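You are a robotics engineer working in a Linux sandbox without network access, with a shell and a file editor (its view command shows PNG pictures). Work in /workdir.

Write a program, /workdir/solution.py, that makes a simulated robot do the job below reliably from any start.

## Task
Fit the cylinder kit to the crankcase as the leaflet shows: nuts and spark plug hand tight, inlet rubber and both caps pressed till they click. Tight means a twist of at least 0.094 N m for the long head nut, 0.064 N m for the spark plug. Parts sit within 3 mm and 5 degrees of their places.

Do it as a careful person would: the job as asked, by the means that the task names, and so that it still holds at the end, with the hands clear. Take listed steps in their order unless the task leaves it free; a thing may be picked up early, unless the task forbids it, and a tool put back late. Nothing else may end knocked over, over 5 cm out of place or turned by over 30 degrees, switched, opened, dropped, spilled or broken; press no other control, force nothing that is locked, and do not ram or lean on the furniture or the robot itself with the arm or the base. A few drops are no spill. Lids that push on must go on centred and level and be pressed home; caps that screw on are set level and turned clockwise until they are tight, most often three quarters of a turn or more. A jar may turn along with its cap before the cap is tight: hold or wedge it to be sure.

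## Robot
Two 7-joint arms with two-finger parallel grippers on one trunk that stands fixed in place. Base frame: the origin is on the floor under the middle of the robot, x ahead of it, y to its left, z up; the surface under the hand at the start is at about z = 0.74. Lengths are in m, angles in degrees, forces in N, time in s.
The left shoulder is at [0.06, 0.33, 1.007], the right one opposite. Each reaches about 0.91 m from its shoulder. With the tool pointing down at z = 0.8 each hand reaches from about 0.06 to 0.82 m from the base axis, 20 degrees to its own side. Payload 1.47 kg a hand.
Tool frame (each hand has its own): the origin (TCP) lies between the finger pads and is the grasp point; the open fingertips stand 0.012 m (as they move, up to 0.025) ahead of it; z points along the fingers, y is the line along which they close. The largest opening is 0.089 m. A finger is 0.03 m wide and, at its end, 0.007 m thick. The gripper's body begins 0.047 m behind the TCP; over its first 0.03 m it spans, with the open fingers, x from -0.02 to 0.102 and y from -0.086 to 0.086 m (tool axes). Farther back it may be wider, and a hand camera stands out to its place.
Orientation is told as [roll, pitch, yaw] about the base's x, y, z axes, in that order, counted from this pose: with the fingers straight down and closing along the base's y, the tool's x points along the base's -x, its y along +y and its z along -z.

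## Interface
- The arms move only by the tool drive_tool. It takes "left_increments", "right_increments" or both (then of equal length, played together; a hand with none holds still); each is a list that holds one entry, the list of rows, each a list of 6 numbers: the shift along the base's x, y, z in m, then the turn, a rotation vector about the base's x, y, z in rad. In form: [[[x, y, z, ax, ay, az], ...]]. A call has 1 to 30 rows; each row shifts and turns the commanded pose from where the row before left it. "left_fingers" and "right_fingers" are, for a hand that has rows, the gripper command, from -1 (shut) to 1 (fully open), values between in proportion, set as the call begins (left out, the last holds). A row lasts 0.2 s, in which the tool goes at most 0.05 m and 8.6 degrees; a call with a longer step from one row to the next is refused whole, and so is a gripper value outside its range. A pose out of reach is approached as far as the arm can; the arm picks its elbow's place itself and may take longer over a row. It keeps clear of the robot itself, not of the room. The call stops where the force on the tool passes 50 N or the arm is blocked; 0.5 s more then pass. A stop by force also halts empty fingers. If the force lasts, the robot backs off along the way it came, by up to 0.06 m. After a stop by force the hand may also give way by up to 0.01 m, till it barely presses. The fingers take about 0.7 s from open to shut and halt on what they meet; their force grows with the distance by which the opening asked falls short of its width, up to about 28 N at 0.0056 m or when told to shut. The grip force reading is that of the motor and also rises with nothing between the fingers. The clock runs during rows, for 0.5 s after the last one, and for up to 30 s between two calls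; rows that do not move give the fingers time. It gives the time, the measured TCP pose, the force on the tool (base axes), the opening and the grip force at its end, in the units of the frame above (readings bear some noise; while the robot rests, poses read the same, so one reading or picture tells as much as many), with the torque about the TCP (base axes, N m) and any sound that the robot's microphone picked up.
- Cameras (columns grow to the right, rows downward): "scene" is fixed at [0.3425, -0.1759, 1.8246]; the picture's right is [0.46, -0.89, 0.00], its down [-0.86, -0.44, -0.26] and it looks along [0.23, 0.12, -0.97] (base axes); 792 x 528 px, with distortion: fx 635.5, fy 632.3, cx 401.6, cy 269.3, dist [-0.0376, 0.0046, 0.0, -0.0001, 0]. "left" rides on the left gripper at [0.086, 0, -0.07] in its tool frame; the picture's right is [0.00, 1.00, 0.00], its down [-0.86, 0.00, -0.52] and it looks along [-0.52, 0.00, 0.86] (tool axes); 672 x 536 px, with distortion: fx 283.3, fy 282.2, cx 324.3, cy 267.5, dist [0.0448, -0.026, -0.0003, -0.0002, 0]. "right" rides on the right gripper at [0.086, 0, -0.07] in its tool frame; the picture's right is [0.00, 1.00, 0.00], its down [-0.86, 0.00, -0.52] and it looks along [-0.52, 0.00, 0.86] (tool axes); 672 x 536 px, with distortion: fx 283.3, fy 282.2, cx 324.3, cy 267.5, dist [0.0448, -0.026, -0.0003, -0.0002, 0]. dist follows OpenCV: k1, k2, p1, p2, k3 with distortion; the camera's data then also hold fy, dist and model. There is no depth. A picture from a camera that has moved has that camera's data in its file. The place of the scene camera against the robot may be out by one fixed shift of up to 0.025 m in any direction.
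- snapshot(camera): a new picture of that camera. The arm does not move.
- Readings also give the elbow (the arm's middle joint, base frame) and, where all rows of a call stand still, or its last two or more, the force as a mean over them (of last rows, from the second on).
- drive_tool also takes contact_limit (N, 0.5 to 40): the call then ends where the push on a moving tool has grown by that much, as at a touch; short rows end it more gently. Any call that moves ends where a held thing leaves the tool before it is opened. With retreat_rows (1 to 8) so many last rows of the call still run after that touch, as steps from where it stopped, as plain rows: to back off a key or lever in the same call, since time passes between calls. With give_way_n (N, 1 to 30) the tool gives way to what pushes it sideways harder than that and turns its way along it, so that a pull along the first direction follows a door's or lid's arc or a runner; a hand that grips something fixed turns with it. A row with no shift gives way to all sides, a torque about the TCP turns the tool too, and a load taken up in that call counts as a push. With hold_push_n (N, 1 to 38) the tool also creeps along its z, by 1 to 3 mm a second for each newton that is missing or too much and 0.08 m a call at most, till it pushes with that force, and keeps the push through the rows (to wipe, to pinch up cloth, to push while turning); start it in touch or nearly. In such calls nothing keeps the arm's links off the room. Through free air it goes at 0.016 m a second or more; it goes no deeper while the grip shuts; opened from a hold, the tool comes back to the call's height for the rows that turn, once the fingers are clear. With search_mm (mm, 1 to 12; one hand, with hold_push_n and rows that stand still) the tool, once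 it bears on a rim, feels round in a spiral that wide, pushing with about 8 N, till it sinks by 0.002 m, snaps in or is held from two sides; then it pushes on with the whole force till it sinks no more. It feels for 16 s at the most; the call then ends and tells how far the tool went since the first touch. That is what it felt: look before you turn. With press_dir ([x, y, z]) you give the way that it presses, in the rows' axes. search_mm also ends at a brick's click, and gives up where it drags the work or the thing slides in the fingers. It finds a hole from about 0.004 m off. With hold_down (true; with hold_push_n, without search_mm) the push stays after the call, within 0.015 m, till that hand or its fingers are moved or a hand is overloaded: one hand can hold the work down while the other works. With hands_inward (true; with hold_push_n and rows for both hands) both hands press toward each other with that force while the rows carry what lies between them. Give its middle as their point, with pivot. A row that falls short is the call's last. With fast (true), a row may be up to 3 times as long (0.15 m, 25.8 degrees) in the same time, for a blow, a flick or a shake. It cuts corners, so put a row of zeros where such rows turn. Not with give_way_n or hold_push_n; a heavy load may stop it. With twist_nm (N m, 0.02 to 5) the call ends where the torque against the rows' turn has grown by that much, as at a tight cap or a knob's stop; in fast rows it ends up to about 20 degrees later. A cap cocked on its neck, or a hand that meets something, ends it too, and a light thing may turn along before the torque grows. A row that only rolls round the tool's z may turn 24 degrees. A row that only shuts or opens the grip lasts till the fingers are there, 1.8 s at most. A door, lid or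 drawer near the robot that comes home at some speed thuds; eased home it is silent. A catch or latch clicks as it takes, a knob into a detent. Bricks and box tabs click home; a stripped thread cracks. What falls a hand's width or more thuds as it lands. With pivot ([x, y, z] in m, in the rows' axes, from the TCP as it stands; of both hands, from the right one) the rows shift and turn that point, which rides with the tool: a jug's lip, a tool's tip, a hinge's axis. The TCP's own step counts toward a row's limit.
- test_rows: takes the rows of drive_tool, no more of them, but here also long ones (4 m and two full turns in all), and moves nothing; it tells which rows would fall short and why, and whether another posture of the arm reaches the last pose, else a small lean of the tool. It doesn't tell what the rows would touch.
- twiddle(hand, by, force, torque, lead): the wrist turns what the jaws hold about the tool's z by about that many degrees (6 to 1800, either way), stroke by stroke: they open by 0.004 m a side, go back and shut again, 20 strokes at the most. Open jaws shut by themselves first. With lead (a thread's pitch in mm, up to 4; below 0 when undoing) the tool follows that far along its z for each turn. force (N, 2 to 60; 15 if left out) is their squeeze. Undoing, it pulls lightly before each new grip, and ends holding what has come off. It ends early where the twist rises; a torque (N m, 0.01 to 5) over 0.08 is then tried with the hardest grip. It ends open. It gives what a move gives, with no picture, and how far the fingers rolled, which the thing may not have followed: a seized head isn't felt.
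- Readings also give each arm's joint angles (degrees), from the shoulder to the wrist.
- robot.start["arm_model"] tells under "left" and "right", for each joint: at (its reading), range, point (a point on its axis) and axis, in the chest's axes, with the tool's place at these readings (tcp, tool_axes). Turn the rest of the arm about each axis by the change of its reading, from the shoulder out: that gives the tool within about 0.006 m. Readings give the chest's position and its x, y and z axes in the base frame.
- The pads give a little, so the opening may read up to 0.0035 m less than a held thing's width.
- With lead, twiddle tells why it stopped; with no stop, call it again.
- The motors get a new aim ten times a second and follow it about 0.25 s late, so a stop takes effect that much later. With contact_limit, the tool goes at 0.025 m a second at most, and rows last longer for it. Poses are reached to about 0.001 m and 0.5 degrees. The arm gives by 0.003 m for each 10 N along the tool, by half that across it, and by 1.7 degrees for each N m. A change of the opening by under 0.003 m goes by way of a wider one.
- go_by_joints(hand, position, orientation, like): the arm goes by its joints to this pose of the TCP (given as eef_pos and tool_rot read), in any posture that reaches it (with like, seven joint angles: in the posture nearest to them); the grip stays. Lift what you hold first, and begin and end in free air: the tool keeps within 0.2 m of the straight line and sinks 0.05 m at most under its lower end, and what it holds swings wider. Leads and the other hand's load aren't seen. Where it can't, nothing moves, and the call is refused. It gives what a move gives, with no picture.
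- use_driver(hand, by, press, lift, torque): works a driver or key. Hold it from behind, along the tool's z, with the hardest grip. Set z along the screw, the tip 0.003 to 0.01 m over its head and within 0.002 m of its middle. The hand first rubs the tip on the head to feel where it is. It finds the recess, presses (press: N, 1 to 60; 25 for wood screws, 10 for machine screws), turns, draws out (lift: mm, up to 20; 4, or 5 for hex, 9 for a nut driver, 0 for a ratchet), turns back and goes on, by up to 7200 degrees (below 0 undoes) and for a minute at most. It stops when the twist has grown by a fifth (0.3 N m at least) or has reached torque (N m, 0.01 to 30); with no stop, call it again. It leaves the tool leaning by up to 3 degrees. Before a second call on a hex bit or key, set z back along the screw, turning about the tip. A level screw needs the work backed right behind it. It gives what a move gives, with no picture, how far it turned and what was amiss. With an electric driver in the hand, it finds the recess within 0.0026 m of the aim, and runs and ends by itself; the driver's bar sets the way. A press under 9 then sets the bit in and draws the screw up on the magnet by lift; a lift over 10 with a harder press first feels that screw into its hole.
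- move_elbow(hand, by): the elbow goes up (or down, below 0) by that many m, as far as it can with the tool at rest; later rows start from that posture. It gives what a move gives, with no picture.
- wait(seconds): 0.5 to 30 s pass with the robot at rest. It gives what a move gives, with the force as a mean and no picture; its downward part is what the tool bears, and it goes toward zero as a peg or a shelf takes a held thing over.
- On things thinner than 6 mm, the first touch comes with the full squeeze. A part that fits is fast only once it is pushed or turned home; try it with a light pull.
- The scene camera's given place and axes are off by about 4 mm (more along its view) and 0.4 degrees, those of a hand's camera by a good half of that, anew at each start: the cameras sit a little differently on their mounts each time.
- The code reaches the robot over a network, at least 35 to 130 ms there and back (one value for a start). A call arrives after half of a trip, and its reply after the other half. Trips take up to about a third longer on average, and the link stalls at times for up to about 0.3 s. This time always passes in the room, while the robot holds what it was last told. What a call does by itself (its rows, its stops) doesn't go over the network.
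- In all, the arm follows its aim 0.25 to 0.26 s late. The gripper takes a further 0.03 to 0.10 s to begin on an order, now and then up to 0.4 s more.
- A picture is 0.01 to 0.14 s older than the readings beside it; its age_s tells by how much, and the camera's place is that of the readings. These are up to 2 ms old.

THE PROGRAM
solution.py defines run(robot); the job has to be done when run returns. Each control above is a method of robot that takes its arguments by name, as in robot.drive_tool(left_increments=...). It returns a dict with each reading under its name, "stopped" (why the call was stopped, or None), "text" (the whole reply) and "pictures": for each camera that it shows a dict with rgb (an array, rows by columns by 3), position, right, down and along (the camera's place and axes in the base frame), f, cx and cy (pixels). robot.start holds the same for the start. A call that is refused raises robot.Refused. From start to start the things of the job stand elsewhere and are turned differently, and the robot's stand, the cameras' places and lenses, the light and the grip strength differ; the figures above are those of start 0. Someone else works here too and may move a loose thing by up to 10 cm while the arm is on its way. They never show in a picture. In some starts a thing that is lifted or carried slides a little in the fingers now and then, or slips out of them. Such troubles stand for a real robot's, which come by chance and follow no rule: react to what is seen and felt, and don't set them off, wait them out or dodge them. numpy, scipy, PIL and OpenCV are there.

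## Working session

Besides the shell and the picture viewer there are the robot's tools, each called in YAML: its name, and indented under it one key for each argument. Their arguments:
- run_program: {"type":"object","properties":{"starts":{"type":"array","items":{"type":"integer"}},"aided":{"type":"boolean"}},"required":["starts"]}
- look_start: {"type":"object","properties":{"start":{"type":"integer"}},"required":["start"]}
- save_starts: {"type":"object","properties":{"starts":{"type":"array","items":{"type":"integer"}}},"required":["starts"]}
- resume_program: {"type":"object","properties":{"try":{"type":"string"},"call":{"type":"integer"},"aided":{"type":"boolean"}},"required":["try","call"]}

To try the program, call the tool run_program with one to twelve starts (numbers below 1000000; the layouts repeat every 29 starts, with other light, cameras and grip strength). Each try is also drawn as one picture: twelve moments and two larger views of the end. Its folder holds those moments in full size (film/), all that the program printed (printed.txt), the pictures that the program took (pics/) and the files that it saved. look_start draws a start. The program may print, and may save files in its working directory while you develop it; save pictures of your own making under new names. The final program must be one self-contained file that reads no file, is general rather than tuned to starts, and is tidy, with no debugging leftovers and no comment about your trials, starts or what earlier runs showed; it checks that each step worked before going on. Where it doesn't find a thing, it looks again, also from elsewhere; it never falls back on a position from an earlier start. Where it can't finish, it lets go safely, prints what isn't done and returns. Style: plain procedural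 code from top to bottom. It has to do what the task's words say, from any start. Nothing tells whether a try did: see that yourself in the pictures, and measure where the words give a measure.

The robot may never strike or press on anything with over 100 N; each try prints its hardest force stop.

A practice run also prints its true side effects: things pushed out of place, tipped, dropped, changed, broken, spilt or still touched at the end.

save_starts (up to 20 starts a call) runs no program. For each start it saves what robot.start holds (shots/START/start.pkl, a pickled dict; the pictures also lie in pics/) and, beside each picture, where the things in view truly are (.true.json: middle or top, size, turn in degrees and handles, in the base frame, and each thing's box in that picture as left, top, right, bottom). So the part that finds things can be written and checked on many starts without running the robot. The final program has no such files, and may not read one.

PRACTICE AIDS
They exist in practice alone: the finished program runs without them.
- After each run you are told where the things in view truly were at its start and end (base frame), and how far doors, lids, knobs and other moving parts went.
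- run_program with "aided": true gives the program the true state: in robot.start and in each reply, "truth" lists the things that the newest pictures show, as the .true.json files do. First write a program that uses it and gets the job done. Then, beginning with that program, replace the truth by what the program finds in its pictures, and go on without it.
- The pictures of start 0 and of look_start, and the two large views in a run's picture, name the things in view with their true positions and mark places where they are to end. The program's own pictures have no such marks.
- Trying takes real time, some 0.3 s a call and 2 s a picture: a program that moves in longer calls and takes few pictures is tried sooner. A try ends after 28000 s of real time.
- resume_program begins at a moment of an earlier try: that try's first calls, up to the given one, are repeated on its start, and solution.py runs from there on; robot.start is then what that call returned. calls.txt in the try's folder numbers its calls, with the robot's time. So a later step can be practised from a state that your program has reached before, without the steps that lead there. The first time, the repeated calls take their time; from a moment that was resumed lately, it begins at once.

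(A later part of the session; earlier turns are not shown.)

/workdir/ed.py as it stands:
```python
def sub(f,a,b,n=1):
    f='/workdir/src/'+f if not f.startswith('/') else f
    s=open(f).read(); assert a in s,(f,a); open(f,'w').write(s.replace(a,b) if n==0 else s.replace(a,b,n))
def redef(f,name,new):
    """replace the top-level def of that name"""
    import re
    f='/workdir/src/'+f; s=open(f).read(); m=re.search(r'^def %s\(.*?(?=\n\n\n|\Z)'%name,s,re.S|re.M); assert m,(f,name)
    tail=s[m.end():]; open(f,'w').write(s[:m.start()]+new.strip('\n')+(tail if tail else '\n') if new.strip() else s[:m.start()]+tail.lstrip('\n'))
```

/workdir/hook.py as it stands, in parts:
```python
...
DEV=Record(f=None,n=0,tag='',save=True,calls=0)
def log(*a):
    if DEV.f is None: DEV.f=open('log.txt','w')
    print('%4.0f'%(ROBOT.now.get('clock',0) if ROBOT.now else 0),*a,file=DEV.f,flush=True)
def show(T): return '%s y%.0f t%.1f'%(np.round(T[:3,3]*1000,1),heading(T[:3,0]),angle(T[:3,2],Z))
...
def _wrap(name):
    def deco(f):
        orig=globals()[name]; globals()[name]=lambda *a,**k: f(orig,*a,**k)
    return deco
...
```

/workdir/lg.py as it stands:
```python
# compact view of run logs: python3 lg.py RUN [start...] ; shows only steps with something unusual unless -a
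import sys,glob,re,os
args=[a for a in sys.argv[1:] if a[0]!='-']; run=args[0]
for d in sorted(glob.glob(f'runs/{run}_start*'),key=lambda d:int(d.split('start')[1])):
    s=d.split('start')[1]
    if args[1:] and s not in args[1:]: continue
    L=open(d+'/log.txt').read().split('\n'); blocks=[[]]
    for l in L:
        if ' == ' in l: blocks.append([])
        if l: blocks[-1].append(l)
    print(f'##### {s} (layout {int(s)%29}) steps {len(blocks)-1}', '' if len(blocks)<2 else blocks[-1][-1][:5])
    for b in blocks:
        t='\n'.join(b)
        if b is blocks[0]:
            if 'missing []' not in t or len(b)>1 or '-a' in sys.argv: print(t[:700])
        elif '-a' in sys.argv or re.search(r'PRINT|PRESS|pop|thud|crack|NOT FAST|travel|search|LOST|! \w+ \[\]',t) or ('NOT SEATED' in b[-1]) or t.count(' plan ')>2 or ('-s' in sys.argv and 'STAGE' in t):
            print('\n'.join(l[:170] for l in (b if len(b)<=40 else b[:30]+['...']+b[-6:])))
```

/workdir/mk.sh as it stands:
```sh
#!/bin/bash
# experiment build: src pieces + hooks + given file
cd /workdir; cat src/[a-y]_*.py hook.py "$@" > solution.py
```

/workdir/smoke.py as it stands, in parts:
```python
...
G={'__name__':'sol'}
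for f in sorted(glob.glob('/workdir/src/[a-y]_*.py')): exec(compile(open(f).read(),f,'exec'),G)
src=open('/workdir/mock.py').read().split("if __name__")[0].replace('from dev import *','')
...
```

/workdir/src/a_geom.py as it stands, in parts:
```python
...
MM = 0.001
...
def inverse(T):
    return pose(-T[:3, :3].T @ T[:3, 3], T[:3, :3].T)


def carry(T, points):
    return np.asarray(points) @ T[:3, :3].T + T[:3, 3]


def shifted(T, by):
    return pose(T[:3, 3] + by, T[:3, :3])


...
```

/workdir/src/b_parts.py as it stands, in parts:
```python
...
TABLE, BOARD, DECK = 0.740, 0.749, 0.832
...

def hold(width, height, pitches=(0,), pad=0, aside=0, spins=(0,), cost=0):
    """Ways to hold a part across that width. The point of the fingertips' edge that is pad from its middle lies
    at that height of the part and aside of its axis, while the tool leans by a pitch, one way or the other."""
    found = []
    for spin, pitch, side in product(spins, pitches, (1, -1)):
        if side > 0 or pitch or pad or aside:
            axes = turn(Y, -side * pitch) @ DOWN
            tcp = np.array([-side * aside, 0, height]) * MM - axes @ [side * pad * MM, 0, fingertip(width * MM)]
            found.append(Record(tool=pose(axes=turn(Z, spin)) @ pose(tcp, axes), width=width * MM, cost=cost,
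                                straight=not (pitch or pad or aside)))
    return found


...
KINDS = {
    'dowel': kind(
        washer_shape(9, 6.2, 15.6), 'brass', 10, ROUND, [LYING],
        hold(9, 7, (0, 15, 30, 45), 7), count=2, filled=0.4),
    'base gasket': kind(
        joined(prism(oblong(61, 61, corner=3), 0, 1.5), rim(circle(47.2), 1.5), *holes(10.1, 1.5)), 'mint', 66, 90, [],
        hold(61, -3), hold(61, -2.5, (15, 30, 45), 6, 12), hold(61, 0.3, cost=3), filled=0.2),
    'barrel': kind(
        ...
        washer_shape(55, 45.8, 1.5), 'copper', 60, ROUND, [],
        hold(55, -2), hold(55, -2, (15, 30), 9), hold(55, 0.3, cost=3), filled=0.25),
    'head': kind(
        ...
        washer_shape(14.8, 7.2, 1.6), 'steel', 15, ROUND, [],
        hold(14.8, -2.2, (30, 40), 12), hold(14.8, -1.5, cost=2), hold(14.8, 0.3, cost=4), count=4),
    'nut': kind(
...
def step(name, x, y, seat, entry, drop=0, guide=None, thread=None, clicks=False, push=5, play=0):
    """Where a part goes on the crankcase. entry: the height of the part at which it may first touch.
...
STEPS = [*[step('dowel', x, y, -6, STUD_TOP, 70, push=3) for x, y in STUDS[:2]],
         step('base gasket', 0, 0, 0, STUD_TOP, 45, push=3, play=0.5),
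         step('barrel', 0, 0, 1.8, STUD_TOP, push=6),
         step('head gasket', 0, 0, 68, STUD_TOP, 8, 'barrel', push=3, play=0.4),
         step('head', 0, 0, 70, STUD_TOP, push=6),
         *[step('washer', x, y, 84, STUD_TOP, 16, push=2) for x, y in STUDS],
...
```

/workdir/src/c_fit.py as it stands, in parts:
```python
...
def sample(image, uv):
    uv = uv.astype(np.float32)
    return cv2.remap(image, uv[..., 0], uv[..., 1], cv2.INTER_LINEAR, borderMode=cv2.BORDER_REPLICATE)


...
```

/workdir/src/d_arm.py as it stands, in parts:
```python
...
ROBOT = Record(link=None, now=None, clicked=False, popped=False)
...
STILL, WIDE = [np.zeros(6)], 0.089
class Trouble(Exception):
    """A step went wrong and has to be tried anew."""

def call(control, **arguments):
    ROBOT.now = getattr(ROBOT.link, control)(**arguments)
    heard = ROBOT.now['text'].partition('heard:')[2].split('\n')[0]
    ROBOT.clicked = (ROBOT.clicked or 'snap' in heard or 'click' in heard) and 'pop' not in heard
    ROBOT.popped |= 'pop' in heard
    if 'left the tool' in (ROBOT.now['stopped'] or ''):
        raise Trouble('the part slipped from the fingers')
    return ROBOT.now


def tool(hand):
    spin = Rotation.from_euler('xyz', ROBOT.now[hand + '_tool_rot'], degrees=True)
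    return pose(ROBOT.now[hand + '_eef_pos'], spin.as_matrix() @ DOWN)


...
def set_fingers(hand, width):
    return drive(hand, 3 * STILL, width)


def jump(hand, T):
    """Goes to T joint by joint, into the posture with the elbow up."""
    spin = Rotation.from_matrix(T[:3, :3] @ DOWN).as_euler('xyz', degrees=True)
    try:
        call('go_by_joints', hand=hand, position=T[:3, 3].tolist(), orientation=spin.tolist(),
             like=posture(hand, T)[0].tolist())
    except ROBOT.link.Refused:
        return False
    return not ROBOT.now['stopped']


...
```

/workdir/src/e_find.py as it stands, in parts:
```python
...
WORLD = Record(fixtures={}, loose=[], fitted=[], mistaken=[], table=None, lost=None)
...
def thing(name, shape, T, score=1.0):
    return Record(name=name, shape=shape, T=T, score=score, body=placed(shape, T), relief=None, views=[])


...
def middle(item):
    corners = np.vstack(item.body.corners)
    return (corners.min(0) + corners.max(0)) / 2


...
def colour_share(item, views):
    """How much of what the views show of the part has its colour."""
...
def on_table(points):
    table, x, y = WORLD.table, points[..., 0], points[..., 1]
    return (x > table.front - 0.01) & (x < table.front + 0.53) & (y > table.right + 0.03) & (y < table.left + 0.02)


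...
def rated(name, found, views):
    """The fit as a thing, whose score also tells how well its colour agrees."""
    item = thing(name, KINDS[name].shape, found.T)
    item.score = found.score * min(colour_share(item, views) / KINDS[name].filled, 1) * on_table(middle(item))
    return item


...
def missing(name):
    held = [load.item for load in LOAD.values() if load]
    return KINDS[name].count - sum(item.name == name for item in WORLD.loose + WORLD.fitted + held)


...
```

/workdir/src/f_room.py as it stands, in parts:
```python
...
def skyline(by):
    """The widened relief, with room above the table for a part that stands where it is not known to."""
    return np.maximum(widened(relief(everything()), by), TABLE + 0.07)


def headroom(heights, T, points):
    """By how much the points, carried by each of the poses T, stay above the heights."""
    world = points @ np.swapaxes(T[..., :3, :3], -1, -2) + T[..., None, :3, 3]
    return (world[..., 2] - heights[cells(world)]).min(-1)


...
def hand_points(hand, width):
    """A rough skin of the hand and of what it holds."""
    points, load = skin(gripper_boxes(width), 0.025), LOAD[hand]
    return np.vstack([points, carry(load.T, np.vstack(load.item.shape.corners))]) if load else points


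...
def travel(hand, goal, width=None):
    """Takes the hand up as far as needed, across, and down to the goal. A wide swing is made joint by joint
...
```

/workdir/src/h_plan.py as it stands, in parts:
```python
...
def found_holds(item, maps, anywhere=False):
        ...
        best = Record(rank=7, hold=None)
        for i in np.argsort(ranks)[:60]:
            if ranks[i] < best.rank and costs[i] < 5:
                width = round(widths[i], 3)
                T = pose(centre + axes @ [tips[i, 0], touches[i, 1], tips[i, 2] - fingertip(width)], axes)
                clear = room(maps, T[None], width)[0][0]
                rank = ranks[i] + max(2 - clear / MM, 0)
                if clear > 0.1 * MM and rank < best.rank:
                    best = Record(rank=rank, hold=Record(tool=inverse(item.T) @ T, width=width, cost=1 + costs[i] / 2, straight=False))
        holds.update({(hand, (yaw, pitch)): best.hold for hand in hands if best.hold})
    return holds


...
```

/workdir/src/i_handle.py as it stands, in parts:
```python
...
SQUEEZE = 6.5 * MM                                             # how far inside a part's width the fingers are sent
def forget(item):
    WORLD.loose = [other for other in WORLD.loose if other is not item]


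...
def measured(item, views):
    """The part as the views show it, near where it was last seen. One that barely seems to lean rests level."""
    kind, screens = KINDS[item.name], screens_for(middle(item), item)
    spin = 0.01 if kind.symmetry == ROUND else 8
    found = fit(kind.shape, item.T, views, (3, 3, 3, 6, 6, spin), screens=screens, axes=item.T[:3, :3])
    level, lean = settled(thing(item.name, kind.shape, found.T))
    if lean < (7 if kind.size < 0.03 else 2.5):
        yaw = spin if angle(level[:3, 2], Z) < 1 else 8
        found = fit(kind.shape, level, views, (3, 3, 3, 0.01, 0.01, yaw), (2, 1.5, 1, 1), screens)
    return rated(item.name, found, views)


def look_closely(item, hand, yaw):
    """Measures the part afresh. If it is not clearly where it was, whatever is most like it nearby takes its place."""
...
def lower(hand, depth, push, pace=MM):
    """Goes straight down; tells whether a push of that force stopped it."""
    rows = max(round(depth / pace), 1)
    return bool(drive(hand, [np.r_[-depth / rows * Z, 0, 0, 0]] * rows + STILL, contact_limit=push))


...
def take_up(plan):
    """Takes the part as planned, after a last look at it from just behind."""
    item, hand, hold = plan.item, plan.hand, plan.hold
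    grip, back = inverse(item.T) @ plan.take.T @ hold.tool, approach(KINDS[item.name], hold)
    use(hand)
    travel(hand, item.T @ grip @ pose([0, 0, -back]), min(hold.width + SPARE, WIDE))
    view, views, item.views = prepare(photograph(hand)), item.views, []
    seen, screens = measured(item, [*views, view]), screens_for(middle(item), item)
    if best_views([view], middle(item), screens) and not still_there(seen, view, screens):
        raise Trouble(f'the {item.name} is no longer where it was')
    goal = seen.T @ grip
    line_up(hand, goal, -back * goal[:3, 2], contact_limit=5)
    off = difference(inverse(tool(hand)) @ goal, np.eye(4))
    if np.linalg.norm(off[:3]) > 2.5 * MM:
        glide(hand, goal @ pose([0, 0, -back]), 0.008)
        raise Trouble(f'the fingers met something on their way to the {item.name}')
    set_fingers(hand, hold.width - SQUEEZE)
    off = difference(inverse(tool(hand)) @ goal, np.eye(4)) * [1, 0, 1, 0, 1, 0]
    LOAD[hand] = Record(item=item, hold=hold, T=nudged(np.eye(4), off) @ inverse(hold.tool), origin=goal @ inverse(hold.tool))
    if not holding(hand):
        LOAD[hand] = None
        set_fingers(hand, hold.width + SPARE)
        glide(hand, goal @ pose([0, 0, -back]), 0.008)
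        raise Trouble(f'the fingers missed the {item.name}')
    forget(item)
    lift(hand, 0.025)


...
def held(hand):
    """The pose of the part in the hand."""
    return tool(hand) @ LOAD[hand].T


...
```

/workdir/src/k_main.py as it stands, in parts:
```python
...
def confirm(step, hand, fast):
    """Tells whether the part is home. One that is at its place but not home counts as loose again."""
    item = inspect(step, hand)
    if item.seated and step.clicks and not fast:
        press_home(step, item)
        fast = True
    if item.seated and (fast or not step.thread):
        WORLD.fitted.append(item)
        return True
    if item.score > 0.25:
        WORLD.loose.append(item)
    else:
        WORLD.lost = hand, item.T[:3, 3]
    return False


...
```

```bash
cd /workdir; export OMP_NUM_THREADS=1 OPENBLAS_NUM_THREADS=1; cat > /tmp/e4.py <<'EOF'
import sys; sys.path.insert(0,'/workdir')
from ed import *
sub('d_arm.py','''def call(control, **arguments):
    ROBOT.now = getattr(ROBOT.link, control)(**arguments)
''','''class Refusal(Trouble):
    """The robot would not do a call."""


def call(control, **arguments):
    try:
        ROBOT.now = getattr(ROBOT.link, control)(**arguments)
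    except ROBOT.link.Refused as reason:
        raise Refusal(reason) from None
''')
sub('d_arm.py','''    except ROBOT.link.Refused:
        return False''','''    except Refusal:
        return False''')
sub('b_parts.py','spins=(0,), cost=0):','spins=(0,), cost=0, grazes=False):')
sub('b_parts.py','''while the tool leans by a pitch, one way or the other."""''','''while the tool leans by a pitch, one way or the other.
    grazes: the fingertips slide on what the part lies on."""''')
sub('b_parts.py','straight=not (pitch or pad or aside)))','straight=not (pitch or pad or aside), grazes=grazes))')
sub('b_parts.py','hold(61, 0.3, cost=3)','hold(61, 0.5, cost=3, grazes=True)')
sub('b_parts.py','hold(55, 0.3, cost=3)','hold(55, 0.5, cost=3, grazes=True)')
sub('b_parts.py','hold(14.8, 0.3, cost=4)','hold(14.8, 0.5, cost=4, grazes=True)')
sub('h_plan.py','''                    best = Record(rank=rank, hold=Record(tool=inverse(item.T) @ T, width=width, cost=1 + costs[i] / 2, straight=False))''',
'''                    best = Record(rank=rank, hold=Record(tool=inverse(item.T) @ T, width=width, cost=1 + costs[i] / 2,
                                                         straight=False, grazes=False))''')
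sub('i_handle.py','''    set_fingers(hand, hold.width - SQUEEZE)
''','''    if hold.grazes:
        set_fingers(hand, hold.width + 3.5 * MM)
        lower(hand, 4 * MM, 2, 0.5 * MM)
    set_fingers(hand, hold.width - SQUEEZE)
''')
sub('k_main.py','''    if item.seated and (fast or not step.thread):''','''    if item.seated and (fast or not step.thread and item.score > 0.3):''')
# a part rests on something: never below it
sub('i_handle.py','''    return rated(item.name, found, views)


def look_closely''','''    return rated(item.name, found, views)


def look_closely''')
EOF
python3 /tmp/e4.py
cat > x9.py <<'EOF'

# ---- dev batch: short nut threads, provoked drops, go on after a failed step
import random
NDROPS=(1,1)
for _s in STEPS:
    if _s.name=='nut': _s.seat=shifted(_s.seat,4.9*MM*Z); _s.entry-=4.9*MM; _s.thread=Record(pitch=1,twist=.15,start=1*MM)
@_wrap('screw_in')
def _(o,hand,thread):
    if thread.pitch!=1: return o(hand,thread)
    call('twiddle',hand=hand,by=360,lead=1,force=15,torque=.15); return True
@_wrap('take_stand')
def _(o):
    DEV.rng=r=random.Random(str(ROBOT.now['left_eef_pos'])+str(ROBOT.now['right_eef_pos'])+str(os.getpid()))
    DEV.drop=set(r.sample([2,4,6,8],NDROPS[0])+r.sample([0,1,3,5,10,12,14,15,16,17,18],NDROPS[1])); log('will drop',DEV.drop); o()
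import os
@_wrap('take_up')
def _(o,plan):
    o(plan); k=len(WORLD.fitted); h=plan.hand
    if k in DEV.drop and plan.direct:
        DEV.drop.discard(k); here=tool(h); d=(WORLD.fixtures['crankcase'].T-here)[:3,3]*[1,1,0]
        T=shifted(here,d*DEV.rng.uniform(.1,.55)+DEV.rng.uniform(.02,.1)*Z)
        T=shifted(T,max(0,.012-headroom(skyline(15),T,hand_points(h,WIDE)))*Z)
        travel(h,T); log('  DROP',show(held(h))); set_fingers(h,WIDE); raise Trouble('DEV drop')
@_wrap('fit_part')
def _(o,step):
    try: o(step)
    except Trouble as t:
        log('FAILED STEP',step.name)
        if step.name in ('barrel','head'): raise
        for it in [i for i in WORLD.loose if i.name==step.name][:not missing(step.name)]:
            forget(it); WORLD.fixtures['left %d'%len(WORLD.fitted)]=it
        it=thing(step.name,KINDS[step.name].shape,WORLD.fixtures['crankcase'].T@step.seat); it.on_crankcase=step.seat; WORLD.fitted.append(it); WORLD.lost=None
EOF
sed -i 's/NOT FAST|travel/NOT FAST|FAILED|travel/' lg.py
grep -n "plan.take.T" src/*.py | cut -c1-150; python3 smoke.py 89 45; tail -3 /tmp/smoke/log.txt; grep -c PRINT /tmp/smoke/log.txt
```

```text
src/i_handle.py:79:    grip, back = inverse(item.T) @ plan.take.T @ hold.tool, approach(KINDS[item.name], hold)
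src/k_main.py:24:            look_closely(plan.item, plan.hand, bearings(plan.hand, plan.take.T @ plan.hold.tool)[5])
89 sim time 921.8000000000438 calls 650 pics 107
45 sim time 421.7999999999944 calls 949 pics 152
 399   take #151 still 0.80 w 9.5 shift [ 0. -0.  0.] off [ 0. -0. -0.]
 413    lower 8  [ 58.1 165.2 -74.8] F [0. 0. 0.]
 416 PRINT Stopped: the dowel could not be fitted. Not fitted: dowel, base gasket, barrel, head gasket, head, washer, washer, washer, washer, nut, nut, nut, nut, spark plug, plug cap, reed block, inlet rubber, inlet cap
1
```

```bash
cd /workdir; head -24 /tmp/smoke/log.txt | cut -c1-150;  grep " plan " /tmp/smoke/log.txt | tail -8 | cut -c1-150
```

```text
   9 survey crank 0.69 leafl 0.85 left  0.55 right 0.60 | cap 83 cap 61 rubb 50 bloc 45 barr 57 head 50 wash 76 wash 69 gask 63 gask 61 wash 55 wash 4
   9 == 0 dowel call 4
  18   look dowel l #2 was 0.45 now 0.80 [510.  508.1 739.9] y-1 t0.0 moved [0. 0. 0.] 
  18   plan l hold 1 cost 1.7 tilt 0>0 rise 24
  28   take #3 still 0.80 w 2.5 shift [0. 0. 0.] off [ 0.  0. -0.]
  40    lower 6  [ 0.   0.  95.6] F [0. 0. 0.]
  45    lower 54  [ 0.   0.  41.8] F [0. 0. 0.]
  49    lower 18  [ 0.   0.  23.8] F [0. 0. 0.]
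  52   sight #5 n1 0.80 [0. 0. 0.] tilt 0.0 ok
  52 == 1 dowel call 33
  60   look dowel l #7 was 0.37 now 0.80 [404.1 436.8 739.7] y0 t0.0 moved [0. 0. 0.] 
  60   plan l hold (180, 0) cost 6.3 tilt 0>0 STAGE [588.  66. 740.] y0 t0.0
  71   take #8 still 0.80 w 2.5 shift [0. 0. 0.] off [0. 0. 0.]
  84    lower 8  [ 93.4 -59.4 -87.7] F [0. 0. 0.]
  95   look dowel l #11 was 1.00 now 0.80 [588.  66. 738.] y0 t0.0 moved [0. 0. 0.] 
  95   plan l hold 0 cost 1.7 tilt 0>0 rise 24
 106   take #12 still 0.80 w 2.5 shift [0. 0. 0.] off [0. 0. 0.]
 115    lower 6  [-0.   0.  95.6] F [0. 0. 0.]
 120    lower 54  [-0.   0.  41.8] F [0. 0. 0.]
 124    lower 18  [-0.   0.  23.8] F [0. 0. 0.]
 127   sight #14 n1 0.80 [0. 0. 0.] tilt 0.0 ok
 127 == 2 base gasket call 84
 138   look gasket l #16 was 0.63 now 0.80 [467.6 310.2 757.1] y-0 t0.0 moved [0. 0. 0.] 
 138   plan l hold 0 cost 1.2 tilt 0>0 rise 32
 142   plan r hold (90, 0) cost 16.4 tilt 0>0 STAGE [ 354.9 -113.6  744.5] y-165 t90.0
 181   plan l hold (270, 0) cost 15.8 tilt 0>0 STAGE [483.7 -86.2 744.5] y-45 t90.0
 218   plan l hold (90, 0) cost 15.9 tilt 0>0 STAGE [ 354.9 -113.6  744.5] y-165 t90.0
 252   plan l hold (270, 8) cost 16.4 tilt 8>8 STAGE [533.7 -18.6 744.5] y-30 t90.0
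 289   plan l hold (0, 0) cost 15.8 tilt 0>0 STAGE [583.8 -55.4 744.5] y-30 t90.0
 320   plan l hold (180, 8) cost 16.4 tilt 8>8 STAGE [533.7 -18.6 744.5] y-45 t90.0
 354   plan r hold (180, 8) cost 16.4 tilt 8>8 STAGE [583.8 -55.4 744.5] y-38 t90.0
 389   plan l hold (0, -8) cost 16.4 tilt 8>8 STAGE [484.2 193.7 753.5] y9 t90.0
```

```bash
cd /workdir; export OMP_NUM_THREADS=1 OPENBLAS_NUM_THREADS=1; cat > /tmp/e5.py <<'EOF'
import sys; sys.path.insert(0,'/workdir')
from ed import *
redef('e_find.py','rated','''
def grounded(shape, T):
    """The pose, lifted if the shape would dip into the table or a board."""
    dips = np.array([TABLE, BOARD]) - carry(T, np.vstack(shape.corners))[:, 2].min()
    return shifted(T, dips[(dips > 0) & (dips < 4 * MM)].sum() * Z)


def rated(name, found, views):
    """The fit as a thing, whose score also tells how well its colour agrees."""
    item = thing(name, KINDS[name].shape, grounded(KINDS[name].shape, found.T))
    item.score = found.score * min(colour_share(item, views) / KINDS[name].filled, 1) * on_table(middle(item))
    return item
''')
EOF
python3 /tmp/e5.py; python3 smoke.py 45;  grep " plan " /tmp/smoke/log.txt | grep -n "STAGE\|(" | cut -c1-150; ./mk.sh x9.py
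```

```text
45 sim time 932.8000000000427 calls 651 pics 103
2:  63   plan l hold (30, 18) cost 18.6 tilt 18>18 STAGE [ 347.7 -102.2  744.5] y-49 t90.0
3: 105   plan r hold (0, 35) cost 9.3 tilt 35>55 rise 22
15: 580   plan l hold (0, 55) cost 8.7 tilt 55>35 STAGE [540. -30. 740.] y-75 t0.0
```

run_program:
  starts: [100,101,102,103]

```text
start 100: the program ran to its end; ended at 1908 s after 1013 calls; force stops 0; side effects: none; picture: runs/027_start100/film.png
truly, at the start (base frame, m): crankcase stand middle [0.566, 0.051, 0.833], turned -87.0 degrees; hollow dowel middle [0.385, 0.087, 0.748], turned 145.0 degrees; hollow dowel middle [0.438, 0.125, 0.748], turned -161.0 degrees; green base gasket middle [0.457, 0.232, 0.758], turned -88.0 degrees; cylinder barrel middle [0.577, 0.244, 0.791], turned -88.0 degrees; copper head gasket middle [0.503, 0.348, 0.758], turned -88.0 degrees; cylinder head middle [0.678, -0.15, 0.765], turned 169.0 degrees; head washer middle [0.445, -0.11, 0.758], turned -90.0 degrees; head washer middle [0.445, -0.152, 0.758], turned -90.0 degrees; head washer middle [0.445, -0.194, 0.758], turned -90.0 degrees; head washer middle [0.445, -0.236, 0.758], turned -90.0 degrees; reed valve block middle [0.623, 0.378, 0.765], turned -44.0 degrees; long head nut middle [0.688, 0.012, 0.753], turned -162.0 degrees; long head nut middle [0.408, 0.046, 0.753], turned -110.0 degrees; long head nut middle [0.379, -0.065, 0.753], turned -155.0 degrees; long head nut middle [0.422, -0.009, 0.753], turned 56.0 degrees
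truly, at the end (base frame, m): crankcase stand middle [0.566, 0.051, 0.833], turned -87.0 degrees; green base gasket middle [0.432, 0.109, 0.741], turned -58.0 degrees; cylinder barrel middle [0.555, 0.078, 0.859], turned -87.0 degrees; cylinder head middle [0.565, 0.079, 0.913], turned -88.0 degrees; head washer middle [0.543, 0.055, 0.915], turned 73.0 degrees; head washer middle [0.541, 0.101, 0.915], turned 43.0 degrees; head washer middle [0.587, 0.103, 0.915], turned 119.0 degrees; reed valve block middle [0.568, -0.003, 0.808], turned -88.0 degrees; long head nut middle [0.543, 0.055, 0.936], turned -58.0 degrees; long head nut middle [0.587, 0.103, 0.936], turned -58.0 degrees; long head nut middle [0.589, 0.057, 0.936], turned -57.0 degrees; long head nut middle [0.541, 0.101, 0.936], turned 63.0 degrees; spark plug middle [0.565, 0.079, 0.946], turned -159.0 degrees; red plug cap middle [0.565, 0.079, 0.974], turned -144.0 degrees; inlet rubber middle [0.569, -0.003, 0.838], turned -88.0 degrees; yellow dust cap middle [0.569, -0.003, 0.855], turned 89.0 degrees

start 101: the program ran to its end; ended at 1294 s after 768 calls; force stops 0; side effects: none; picture: runs/027_start101/film.png
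truly, at the start (base frame, m): crankcase stand middle [0.515, -0.009, 0.833], turned -16.0 degrees; hollow dowel middle [0.709, 0.405, 0.748], turned 45.0 degrees; hollow dowel middle [0.369, -0.035, 0.748], turned 159.0 degrees; green base gasket middle [0.453, 0.165, 0.758], turned -84.0 degrees; cylinder barrel middle [0.612, 0.249, 0.791], turned -11.0 degrees; copper head gasket middle [0.491, 0.283, 0.758], turned -84.0 degrees; cylinder head middle [0.714, -0.291, 0.76], turned 160.0 degrees; head washer middle [0.445, -0.16, 0.758], turned -90.0 degrees; head washer middle [0.445, -0.202, 0.758], turned -90.0 degrees; head washer middle [0.445, -0.244, 0.758], turned -90.0 degrees; head washer middle [0.445, -0.286, 0.758], turned -90.0 degrees; reed valve block middle [0.418, 0.403, 0.756], turned 72.0 degrees; long head nut middle [0.382, -0.138, 0.753], turned -23.0 degrees; long head nut middle [0.676, -0.094, 0.753], turned -80.0 degrees; long head nut middle [0.68, -0.385, 0.753], turned -21.0 degrees; long head nut middle [0.443, -0.392, 0.753], turned 57.0 degrees
truly, at the end (base frame, m): crankcase stand middle [0.515, -0.01, 0.833], turned -16.0 degrees; green base gasket middle [0.488, -0.002, 0.833], turned -106.0 degrees; cylinder barrel middle [0.486, -0.011, 0.861], turned -16.0 degrees; cylinder head middle [0.489, -0.003, 0.915], turned 164.0 degrees; reed valve block middle [0.567, -0.024, 0.808], turned -16.0 degrees; long head nut middle [0.517, 0.014, 0.936], turned 74.0 degrees; long head nut middle [0.504, -0.03, 0.936], turned -61.0 degrees; long head nut middle [0.46, -0.017, 0.936], turned -47.0 degrees; long head nut middle [0.473, 0.027, 0.936], turned -167.0 degrees; spark plug middle [0.489, -0.003, 0.948], turned 125.0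 degrees; red plug cap middle [0.489, -0.003, 0.976], turned 26.0 degrees; inlet rubber middle [0.567, -0.025, 0.838], turned -16.0 degrees; yellow dust cap middle [0.567, -0.025, 0.855], turned -124.0 degrees

start 102: the program ran to its end; ended at 4386 s after 2608 calls; force stops 0; side effects: none; picture: runs/027_start102/film.png
truly, at the start (base frame, m): crankcase stand middle [0.615, -0.034, 0.833], turned 128.0 degrees; hollow dowel middle [0.41, 0.344, 0.748], turned -57.0 degrees; hollow dowel middle [0.681, 0.351, 0.748], turned -178.0 degrees; green base gasket middle [0.468, 0.16, 0.758], turned -90.0 degrees; cylinder barrel middle [0.664, 0.16, 0.791], turned 98.0 degrees; copper head gasket middle [0.518, 0.274, 0.758], turned -90.0 degrees; cylinder head middle [0.524, -0.434, 0.759], turned 58.0 degrees; head washer middle [0.445, -0.21, 0.758], turned -90.0 degrees; head washer middle [0.445, -0.252, 0.758], turned -90.0 degrees; head washer middle [0.445, -0.294, 0.758], turned -90.0 degrees; head washer middle [0.445, -0.336, 0.758], turned -90.0 degrees; reed valve block middle [0.388, 0.29, 0.756], turned 127.0 degrees; long head nut middle [0.545, -0.235, 0.762], turned -73.0 degrees; long head nut middle [0.395, -0.109, 0.753], turned -69.0 degrees; long head nut middle [0.784, -0.259, 0.753], turned -86.0 degrees; long head nut middle [0.827, -0.333, 0.753], turned 13.0 degrees
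truly, at the end (base frame, m): crankcase stand middle [0.615, -0.034, 0.833], turned 128.0 degrees; hollow dowel middle [0.656, 0.15, 0.757], turned -156.0 degrees; green base gasket middle [0.632, -0.056, 0.833], turned 38.0 degrees; cylinder barrel middle [0.64, -0.051, 0.861], turned 128.0 degrees; copper head gasket middle [0.588, 0.111, 0.75], turned -101.0 degrees; cylinder head middle [0.633, -0.056, 0.913], turned 128.0 degrees; reed valve block middle [0.581, 0.008, 0.808], turned -51.0 degrees; long head nut middle [0.6, -0.052, 0.936], turned -127.0 degrees; long head nut middle [0.665, -0.06, 0.936], turned -6.0 degrees; long head nut middle [0.636, -0.024, 0.936], turned 174.0 degrees; long head nut middle [0.629, -0.088, 0.936], turned -7.0 degrees; spark plug middle [0.633, -0.056, 0.947], turned -167.0 degrees; red plug cap middle [0.633, -0.056, 0.975], turned 107.0 degrees; inlet rubber middle [0.581, 0.008, 0.838], turned 129.0 degrees; yellow dust cap middle [0.581, 0.008, 0.855], turned 144.0 degrees

start 103: the program ran to its end; ended at 1711 s after 888 calls; force stops 0; side effects: none; picture: runs/027_start103/film.png
truly, at the start (base frame, m): crankcase stand middle [0.404, 0.022, 0.833], turned -85.0 degrees; hollow dowel middle [0.652, 0.148, 0.744], turned 62.0 degrees; hollow dowel middle [0.33, 0.34, 0.748], turned -127.0 degrees; green base gasket middle [0.418, 0.21, 0.758], turned -90.0 degrees; cylinder barrel middle [0.603, 0.057, 0.782], turned 41.0 degrees; copper head gasket middle [0.468, 0.324, 0.758], turned -90.0 degrees; cylinder head middle [0.459, -0.227, 0.768], turned 111.0 degrees; head washer middle [0.407, -0.146, 0.758], turned -94.0 degrees; head washer middle [0.404, -0.188, 0.758], turned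 -94.0 degrees; head washer middle [0.401, -0.23, 0.758], turned -94.0 degrees; head washer middle [0.398, -0.271, 0.758], turned -94.0 degrees; reed valve block middle [0.33, 0.228, 0.756], turned 138.0 degrees; long head nut middle [0.355, -0.21, 0.746], turned -93.0 degrees; long head nut middle [0.512, 0.037, 0.753], turned -117.0 degrees; long head nut middle [0.6, -0.331, 0.762], turned 65.0 degrees; long head nut middle [0.522, -0.136, 0.762], turned 41.0 degrees
truly, at the end (base frame, m): crankcase stand middle [0.404, 0.022, 0.833], turned -85.0 degrees; green base gasket middle [0.401, 0.05, 0.833], turned 5.0 degrees; cylinder barrel middle [0.391, 0.049, 0.861], turned -85.0 degrees; cylinder head middle [0.401, 0.05, 0.915], turned 94.0 degrees; head washer middle [0.405, 0.075, 0.917], turned -178.0 degrees; reed valve block middle [0.408, -0.032, 0.808], turned 95.0 degrees; long head nut middle [0.355, -0.21, 0.746], turned -93.0 degrees; long head nut middle [0.426, 0.029, 0.936], turned -131.0 degrees; long head nut middle [0.376, 0.07, 0.936], turned 140.0 degrees; long head nut middle [0.38, 0.025, 0.936], turned -100.0 degrees; spark plug middle [0.401, 0.05, 0.948], turned -165.0 degrees; red plug cap middle [0.401, 0.05, 0.976], turned -162.0 degrees; inlet rubber middle [0.408, -0.032, 0.838], turned -85.0 degrees; yellow dust cap middle [0.408, -0.032, 0.855], turned 170.0 degrees
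```

```bash
cd /workdir; python3 lg.py 027 100 101 | cut -c1-150
```

```text
##### 100 (layout 13) steps 19 1899 
   0 will drop {2, 12}
 105 survey crank 0.73 leafl 0.86 left  0.51 right 0.63 | cap 76 cap 75 bloc 70 rubb 62 barr 65 head 46 wash 78 gask 76 wash 75 gask 72 wash 59 wash 5
 248 == 2 base gasket call 143
 255   look gasket l #36 was 0.72 now 0.75 [457.  232.8 756.3] y2 t0.0 moved [-0.3  0.5 -0.7] 
 255   plan l hold 0 cost 1.8 tilt 0>0 rise 32
 267   take #37 still 0.75 w 61.0 shift [ 0.1 -0.5  0.7] off [ 1.   0.3 -0.1]
 269   DROP [490.3 185.4 879.3] y-178 t0.0
 270 PRINT base gasket: DEV drop; trying again
 286   search base gasket views 38 41 missing []
 315   look gasket r #43 was 0.74 now 0.73 [489.8 184.1 751.3] y2 t13.7 moved [ 0.  -0.2  0.5] 
 315   plan r hold (90, 0) cost 15.0 tilt 0>0 STAGE [427.9 106.2 747.3] y32 t13.7
 338   take #44 still 0.53 w 60.9 shift [-0.  0.  0.] off [ 0.8 -0.1  0. ]
 348    lower 8 STOP [-112.8    5.5  -77.9] F [-0.6  0.   0.2]
 364   look gasket r #47 was 1.00 now 0.61 [427.5 106.6 740.7] y32 t0.0 moved [-0.6  0.4 -6.5] 
 364   plan r hold 7 cost 4.5 tilt 0>0 rise 28
 378    lower 4 STOP 
 383   take #48 still 0.61 w 69.1
 383 PRINT base gasket: the fingers missed the base gasket; trying again
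 397   look gasket l #50 was 0.61 now 0.63 [428.3 107.7 740. ] y32 t0.0 moved [ 0.8  1.1 -0.7] 
 397   plan l hold 7 cost 5.5 tilt 0>0 rise 28
 408    lower 4 STOP 
 413   take #51 still 0.47 w 69.2
 413 PRINT base gasket: the fingers missed the base gasket; trying again
 430   look gasket r #53 was 0.63 now 0.60 [428.2 106.6 740.5] y32 t0.0 moved [-0.1 -1.1  0.5] 
 430   plan r hold 7 cost 5.8 tilt 0>0 rise 28
 444    lower 4 STOP 
 448   take #54 still 0.62 w 68.8
 448 PRINT base gasket: the fingers missed the base gasket; trying again
 462   look gasket l #56 was 0.60 now 0.63 [428.6 108.4 740. ] y32 t0.0 moved [ 0.4  1.7 -0.5] 
 462   plan l hold 7 cost 6.5 tilt 0>0 rise 28
 476    lower 4 STOP 
 481   take #57 still 0.70 w 69.2
...
 609   look gasket l #68 was 0.63 now 0.62 [431.2 109.8 740.5] y32 t0.0 moved [0.3 1.2 0.3] 
 609   plan l hold 7 cost 8.0 tilt 0>0 rise 28
 625    lower 4 STOP 
 629   take #69 still 0.69 w 69.1
 629 PRINT base gasket: the fingers missed the base gasket; trying again
 629 FAILED STEP base gasket
1143 == 12 nut call 674
1152   look nut l #130 was 0.49 now 0.52 [408.6  46.1 740. ] y42 t0.0 moved [ 0.3  0.5 -0.2] 
1152   plan l hold 0 cost 0.0 tilt 0>0 rise 0
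1164   take #131 still 0.32 w 12.9 shift [-0.  -0.1  0. ] off [-0.3 -0.2 -0.4]
1166   DROP [467.2  60.4 910.4] y100 t0.1
1168    ! drive_tool ['heard: thud'] 
1168 PRINT nut: DEV drop; trying again
1188   search nut views 132 135 missing []
1202   look nut l #137 was 0.46 now 0.55 [687.8  11.4 740.2] y-13 t0.0 moved [-0.6 -0.2  0.1] 
1202   plan l hold 0 cost 1.7 tilt 0>0 rise 0
1220   take #138 still 0.40 w 12.8 shift [ 0.4  0.3 -0.2] off [-0.6 -0.2  0. ]
1233    lower 6 STOP [-0.  -0.1  1.6] F [-0.8  1.7  2.2]
1260    twiddle 360.0 4  z 129.3
1262   sight #140 n1 0.41 [-0.2  0.  -0.4] tilt 2.1 ok
1262 == 13 nut call 728
1276   look nut l #142 was 0.43 now 0.40 [465.9  60.2 746.6] y104 t90.0 moved [-0.4  0.1 -0.3] 
1276   plan l hold (0, -35) cost 17.6 tilt 35>35 STAGE [696.3  15.4 746.5] y-1 t90.0
1297   take #143 still 0.40 w 14.8 shift [-0.2 -0.2  0.1] off [-0.3 -0.1  0.1]
1319    lower 8 STOP [ 153.4  -39.9 -174.7] F [ 0.1 -0.7  1. ]
1340   look nut r #146 was 1.00 now 0.48 [696.3  15.3 746.5] y-2 t90.0 moved [-0.2  0.3 -0.3] 
1340   plan r hold (0, 55) cost 8.2 tilt 55>35 STAGE [436.  10. 740.] y0 t0.0
1360   take #147 still 0.43 w 14.7 shift [ 0.1 -0.7 -0. ] off [-0.9 -0.3 -0.1]
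1375    lower 8 STOP [-107.   -44.4 -180.8] F [ 0.  -0.3  0.5]
1393   look nut l #150 was 1.00 now 0.52 [435.9  10.4 740. ] y-3 t0.0 moved [ 0.1 -0.2 -0.7] 
1393   plan l hold 0 cost 0.0 tilt 0>0 rise 0
1408   take #151 still 0.52 w 13.3 shift [-0.1  0.2  0. ] off [-0.2 -0.  -0.2]
1420    lower 7 STOP [-0.3  0.3  1.5] F [0.  0.4 0.3]
1446    twiddle 360.0 4  z 129.3
1449   sight #153 n1 0.37 [-0.   0.2 -0.5] tilt 2.8 ok
1456   sight #155 n3 0.41 [0.1 0.1 0.1] tilt 0.4 ok
1702 == 17 inlet rubber call 910
1718   look rubber l #172 was 0.62 now 0.56 [692.4 237.5 752. ] y6 t26.0 moved [-0.4  0.4  1.5] 
1718   plan l hold 45 cost 1.7 tilt 17>35 rise 0
1739   take #173 still 0.43 w 28.7 shift [-0.2 -0.4 -0.6] off [0.1 0.7 0.1]
1753    lower 6 STOP [ 0.  -0.8  6.9] F [-0.1  0.6  0.5]
1770    feel [-0.6 -0.8  6.8] F [ 4.1 -2.7  7.1] 
1770 PRINT inlet rubber: the inlet rubber does not go in; trying again
1778   load #175 SLID [-1.4  0.1 -1.3 -3.6] w 28.7
1786    lower 8 STOP [124.4 240.3 -72.8] F [-0.4 -0.2 -0.5]
1804   look rubber l #177 was 1.00 now 0.59 [692.7 237.8 749.2] y5 t17.8 moved [-1.9  0.5 -1.3] 
1804   plan l hold 18 cost 1.8 tilt 9>15 rise 0
1823   take #178 still 0.58 w 28.7 shift [-0.1 -0.6  0. ] off [ 0.1 -0.2  0.2]
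1836    lower 6  [0.1 0.4 2.7] F [ 1.3 -1.9  0.9]
1838    ! drive_tool ['heard: snap'] 
1838    lower 5  [ 0.4 -0.1  1.5] F [-1.4 -0.5  8. ]
1842   sight #180 n1 0.54 [0.1 0.  0.8] tilt 0.4 ok
##### 101 (layout 14) steps 19 1287 
   0 will drop {4, 5}
 102 survey crank 0.68 leafl 0.84 left  0.58 right 0.62 | cap 76 cap 73 bloc 59 rubb 51 barr 58 head 42 gask 69 wash 68 wash 63 gask 61 wash 61 wash 5
 342 == 4 head gasket call 209
 349   look gasket l #46 was 0.69 now 0.77 [490.9 283.2 756.6] y2 t0.0 moved [-0.2  0.3 -0.1] 
 349   plan l hold 0 cost 0.1 tilt 0>0 rise 3
 360   take #47 still 0.71 w 53.8 shift [ 0.1 -0.1  0.2] off [-0.1  0.3 -0.3]
 362   DROP [490.6 198.1 821.2] y-163 t0.3
 364 PRINT head gasket: DEV drop; trying again
 378   search head gasket views 48 51 missing []
 386   look gasket l #53 was 0.76 now 0.75 [487.8 199.3 753.6] y2 t9.6 moved [-0.2 -0.1 -0. ] 
 386   plan l hold 1 cost 1.5 tilt 5>15 rise 5
 397   take #54 still 0.65 w 54.4 shift [ 0.1 -0.  -0. ] off [0.2 0.7 0. ]
 408    lower 5  [-0.6  1.1 22.2] F [-0.1 -0.2 -0.6]
 412    lower 17  [-0.5  0.9  5.8] F [ 0.7 -0.1 -0.5]
 415    centre 2 [-0.1 -0.2  5.6] F [ 0.3 -0.5 -1.3]
 418   sight #56 n1 0.61 [-0.2 -0.  -0.1] tilt 0.4 ok
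 418 == 5 head call 265
 432   look head r #58 was 0.42 now 0.51 [ 712.5 -291.4  747. ] y160 t6.4 moved [ 0.3 -0.3  0.1] 
 432   plan r hold 0 cost 1.0 tilt 6>0 rise 0
 443   take #59 still 0.60 w 26.0 shift [0.1 0.1 0.2] off [-0.2 -0.   0.4]
 445   DROP [ 622.4 -175.7  827.7] y160 t6.5
 447 PRINT head: DEV drop; trying again
 460   search head views 60 63 missing []
 467   look head r #65 was 0.45 now 0.55 [ 622.8 -179.   755.4] y161 t0.0 moved [ 0.4 -0.3  0.9] 
 467   plan r hold 5 cost 1.3 tilt 0>0 rise 0
 480   take #66 still 0.52 w 82.2 shift [-0.1 -0.2  0.1] off [ 0.1  0.3 -0.4]
 489    lower 7  [ 0.2 -1.1 19. ] F [ 0.5  0.  -2.8]
 490    lower 3  [ 0.1 -0.9 15.2] F [-0.5  0.  -3.3]
 495    lower 18  [ 0.2 -0.3  0.5] F [1.2 0.5 3.4]
 498   sight #68 n1 0.51 [ 0.1 -0.9  0.7] tilt 0.2 ok
 498 == 6 washer call 322
 508   look washer r #70 was 0.68 now 0.85 [ 444.8 -244.3  757. ] y-0 t0.0 moved [-0.3 -0.3  0. ] 
 515   look washer r #72 was 0.61 now 0.84 [ 444.8 -202.   757.2] y0 t0.0 moved [-0.3  0.1  0.3] 
 515   plan r hold 0 cost 2.3 tilt 30>30 rise 9
 531   take #73 still 0.47 w 14.2 shift [ 0.1 -0.   0.1] off [ 0.9 -0.9  0.1]
 535   load #74 SLID [ 0.4 -0.  -2.  11.1] w 14.2
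 535 PRINT washer: the washer has swung between the fingers; trying again
 538   load #75 SLID [ -0.7   0.    1.9 -11.5] w 14.2
 546    lower 8 STOP [ -72.  -214.9 -158.5] F [0.5 0.6 0.2]
 557   look washer r #77 was 0.59 now 0.80 [ 445.2 -286.3  757.5] y-0 t0.0 moved [ 0.2 -0.3  0.5] 
 557   plan r hold 1 cost 2.6 tilt 30>30 rise 9
 572   take #78 still 0.80 w 13.8 shift [-0.2  0.1 -0.2] off [-0.8 -0.9  0.2]
 576   load #79 SLID [ 0.2  0.  -2.  -6.5] w 13.8
 582    lower 4 STOP [-0.2  0.6  9.4] F [0.4 0.6 0.5]
 585   sight #80 n1 0.40 [0.7 0.1 4.5] tilt 0.4 NOT SEATED
 593   sight #82 n3 0.63 [0.3 0.2 0.4] tilt 0.6 ok
```

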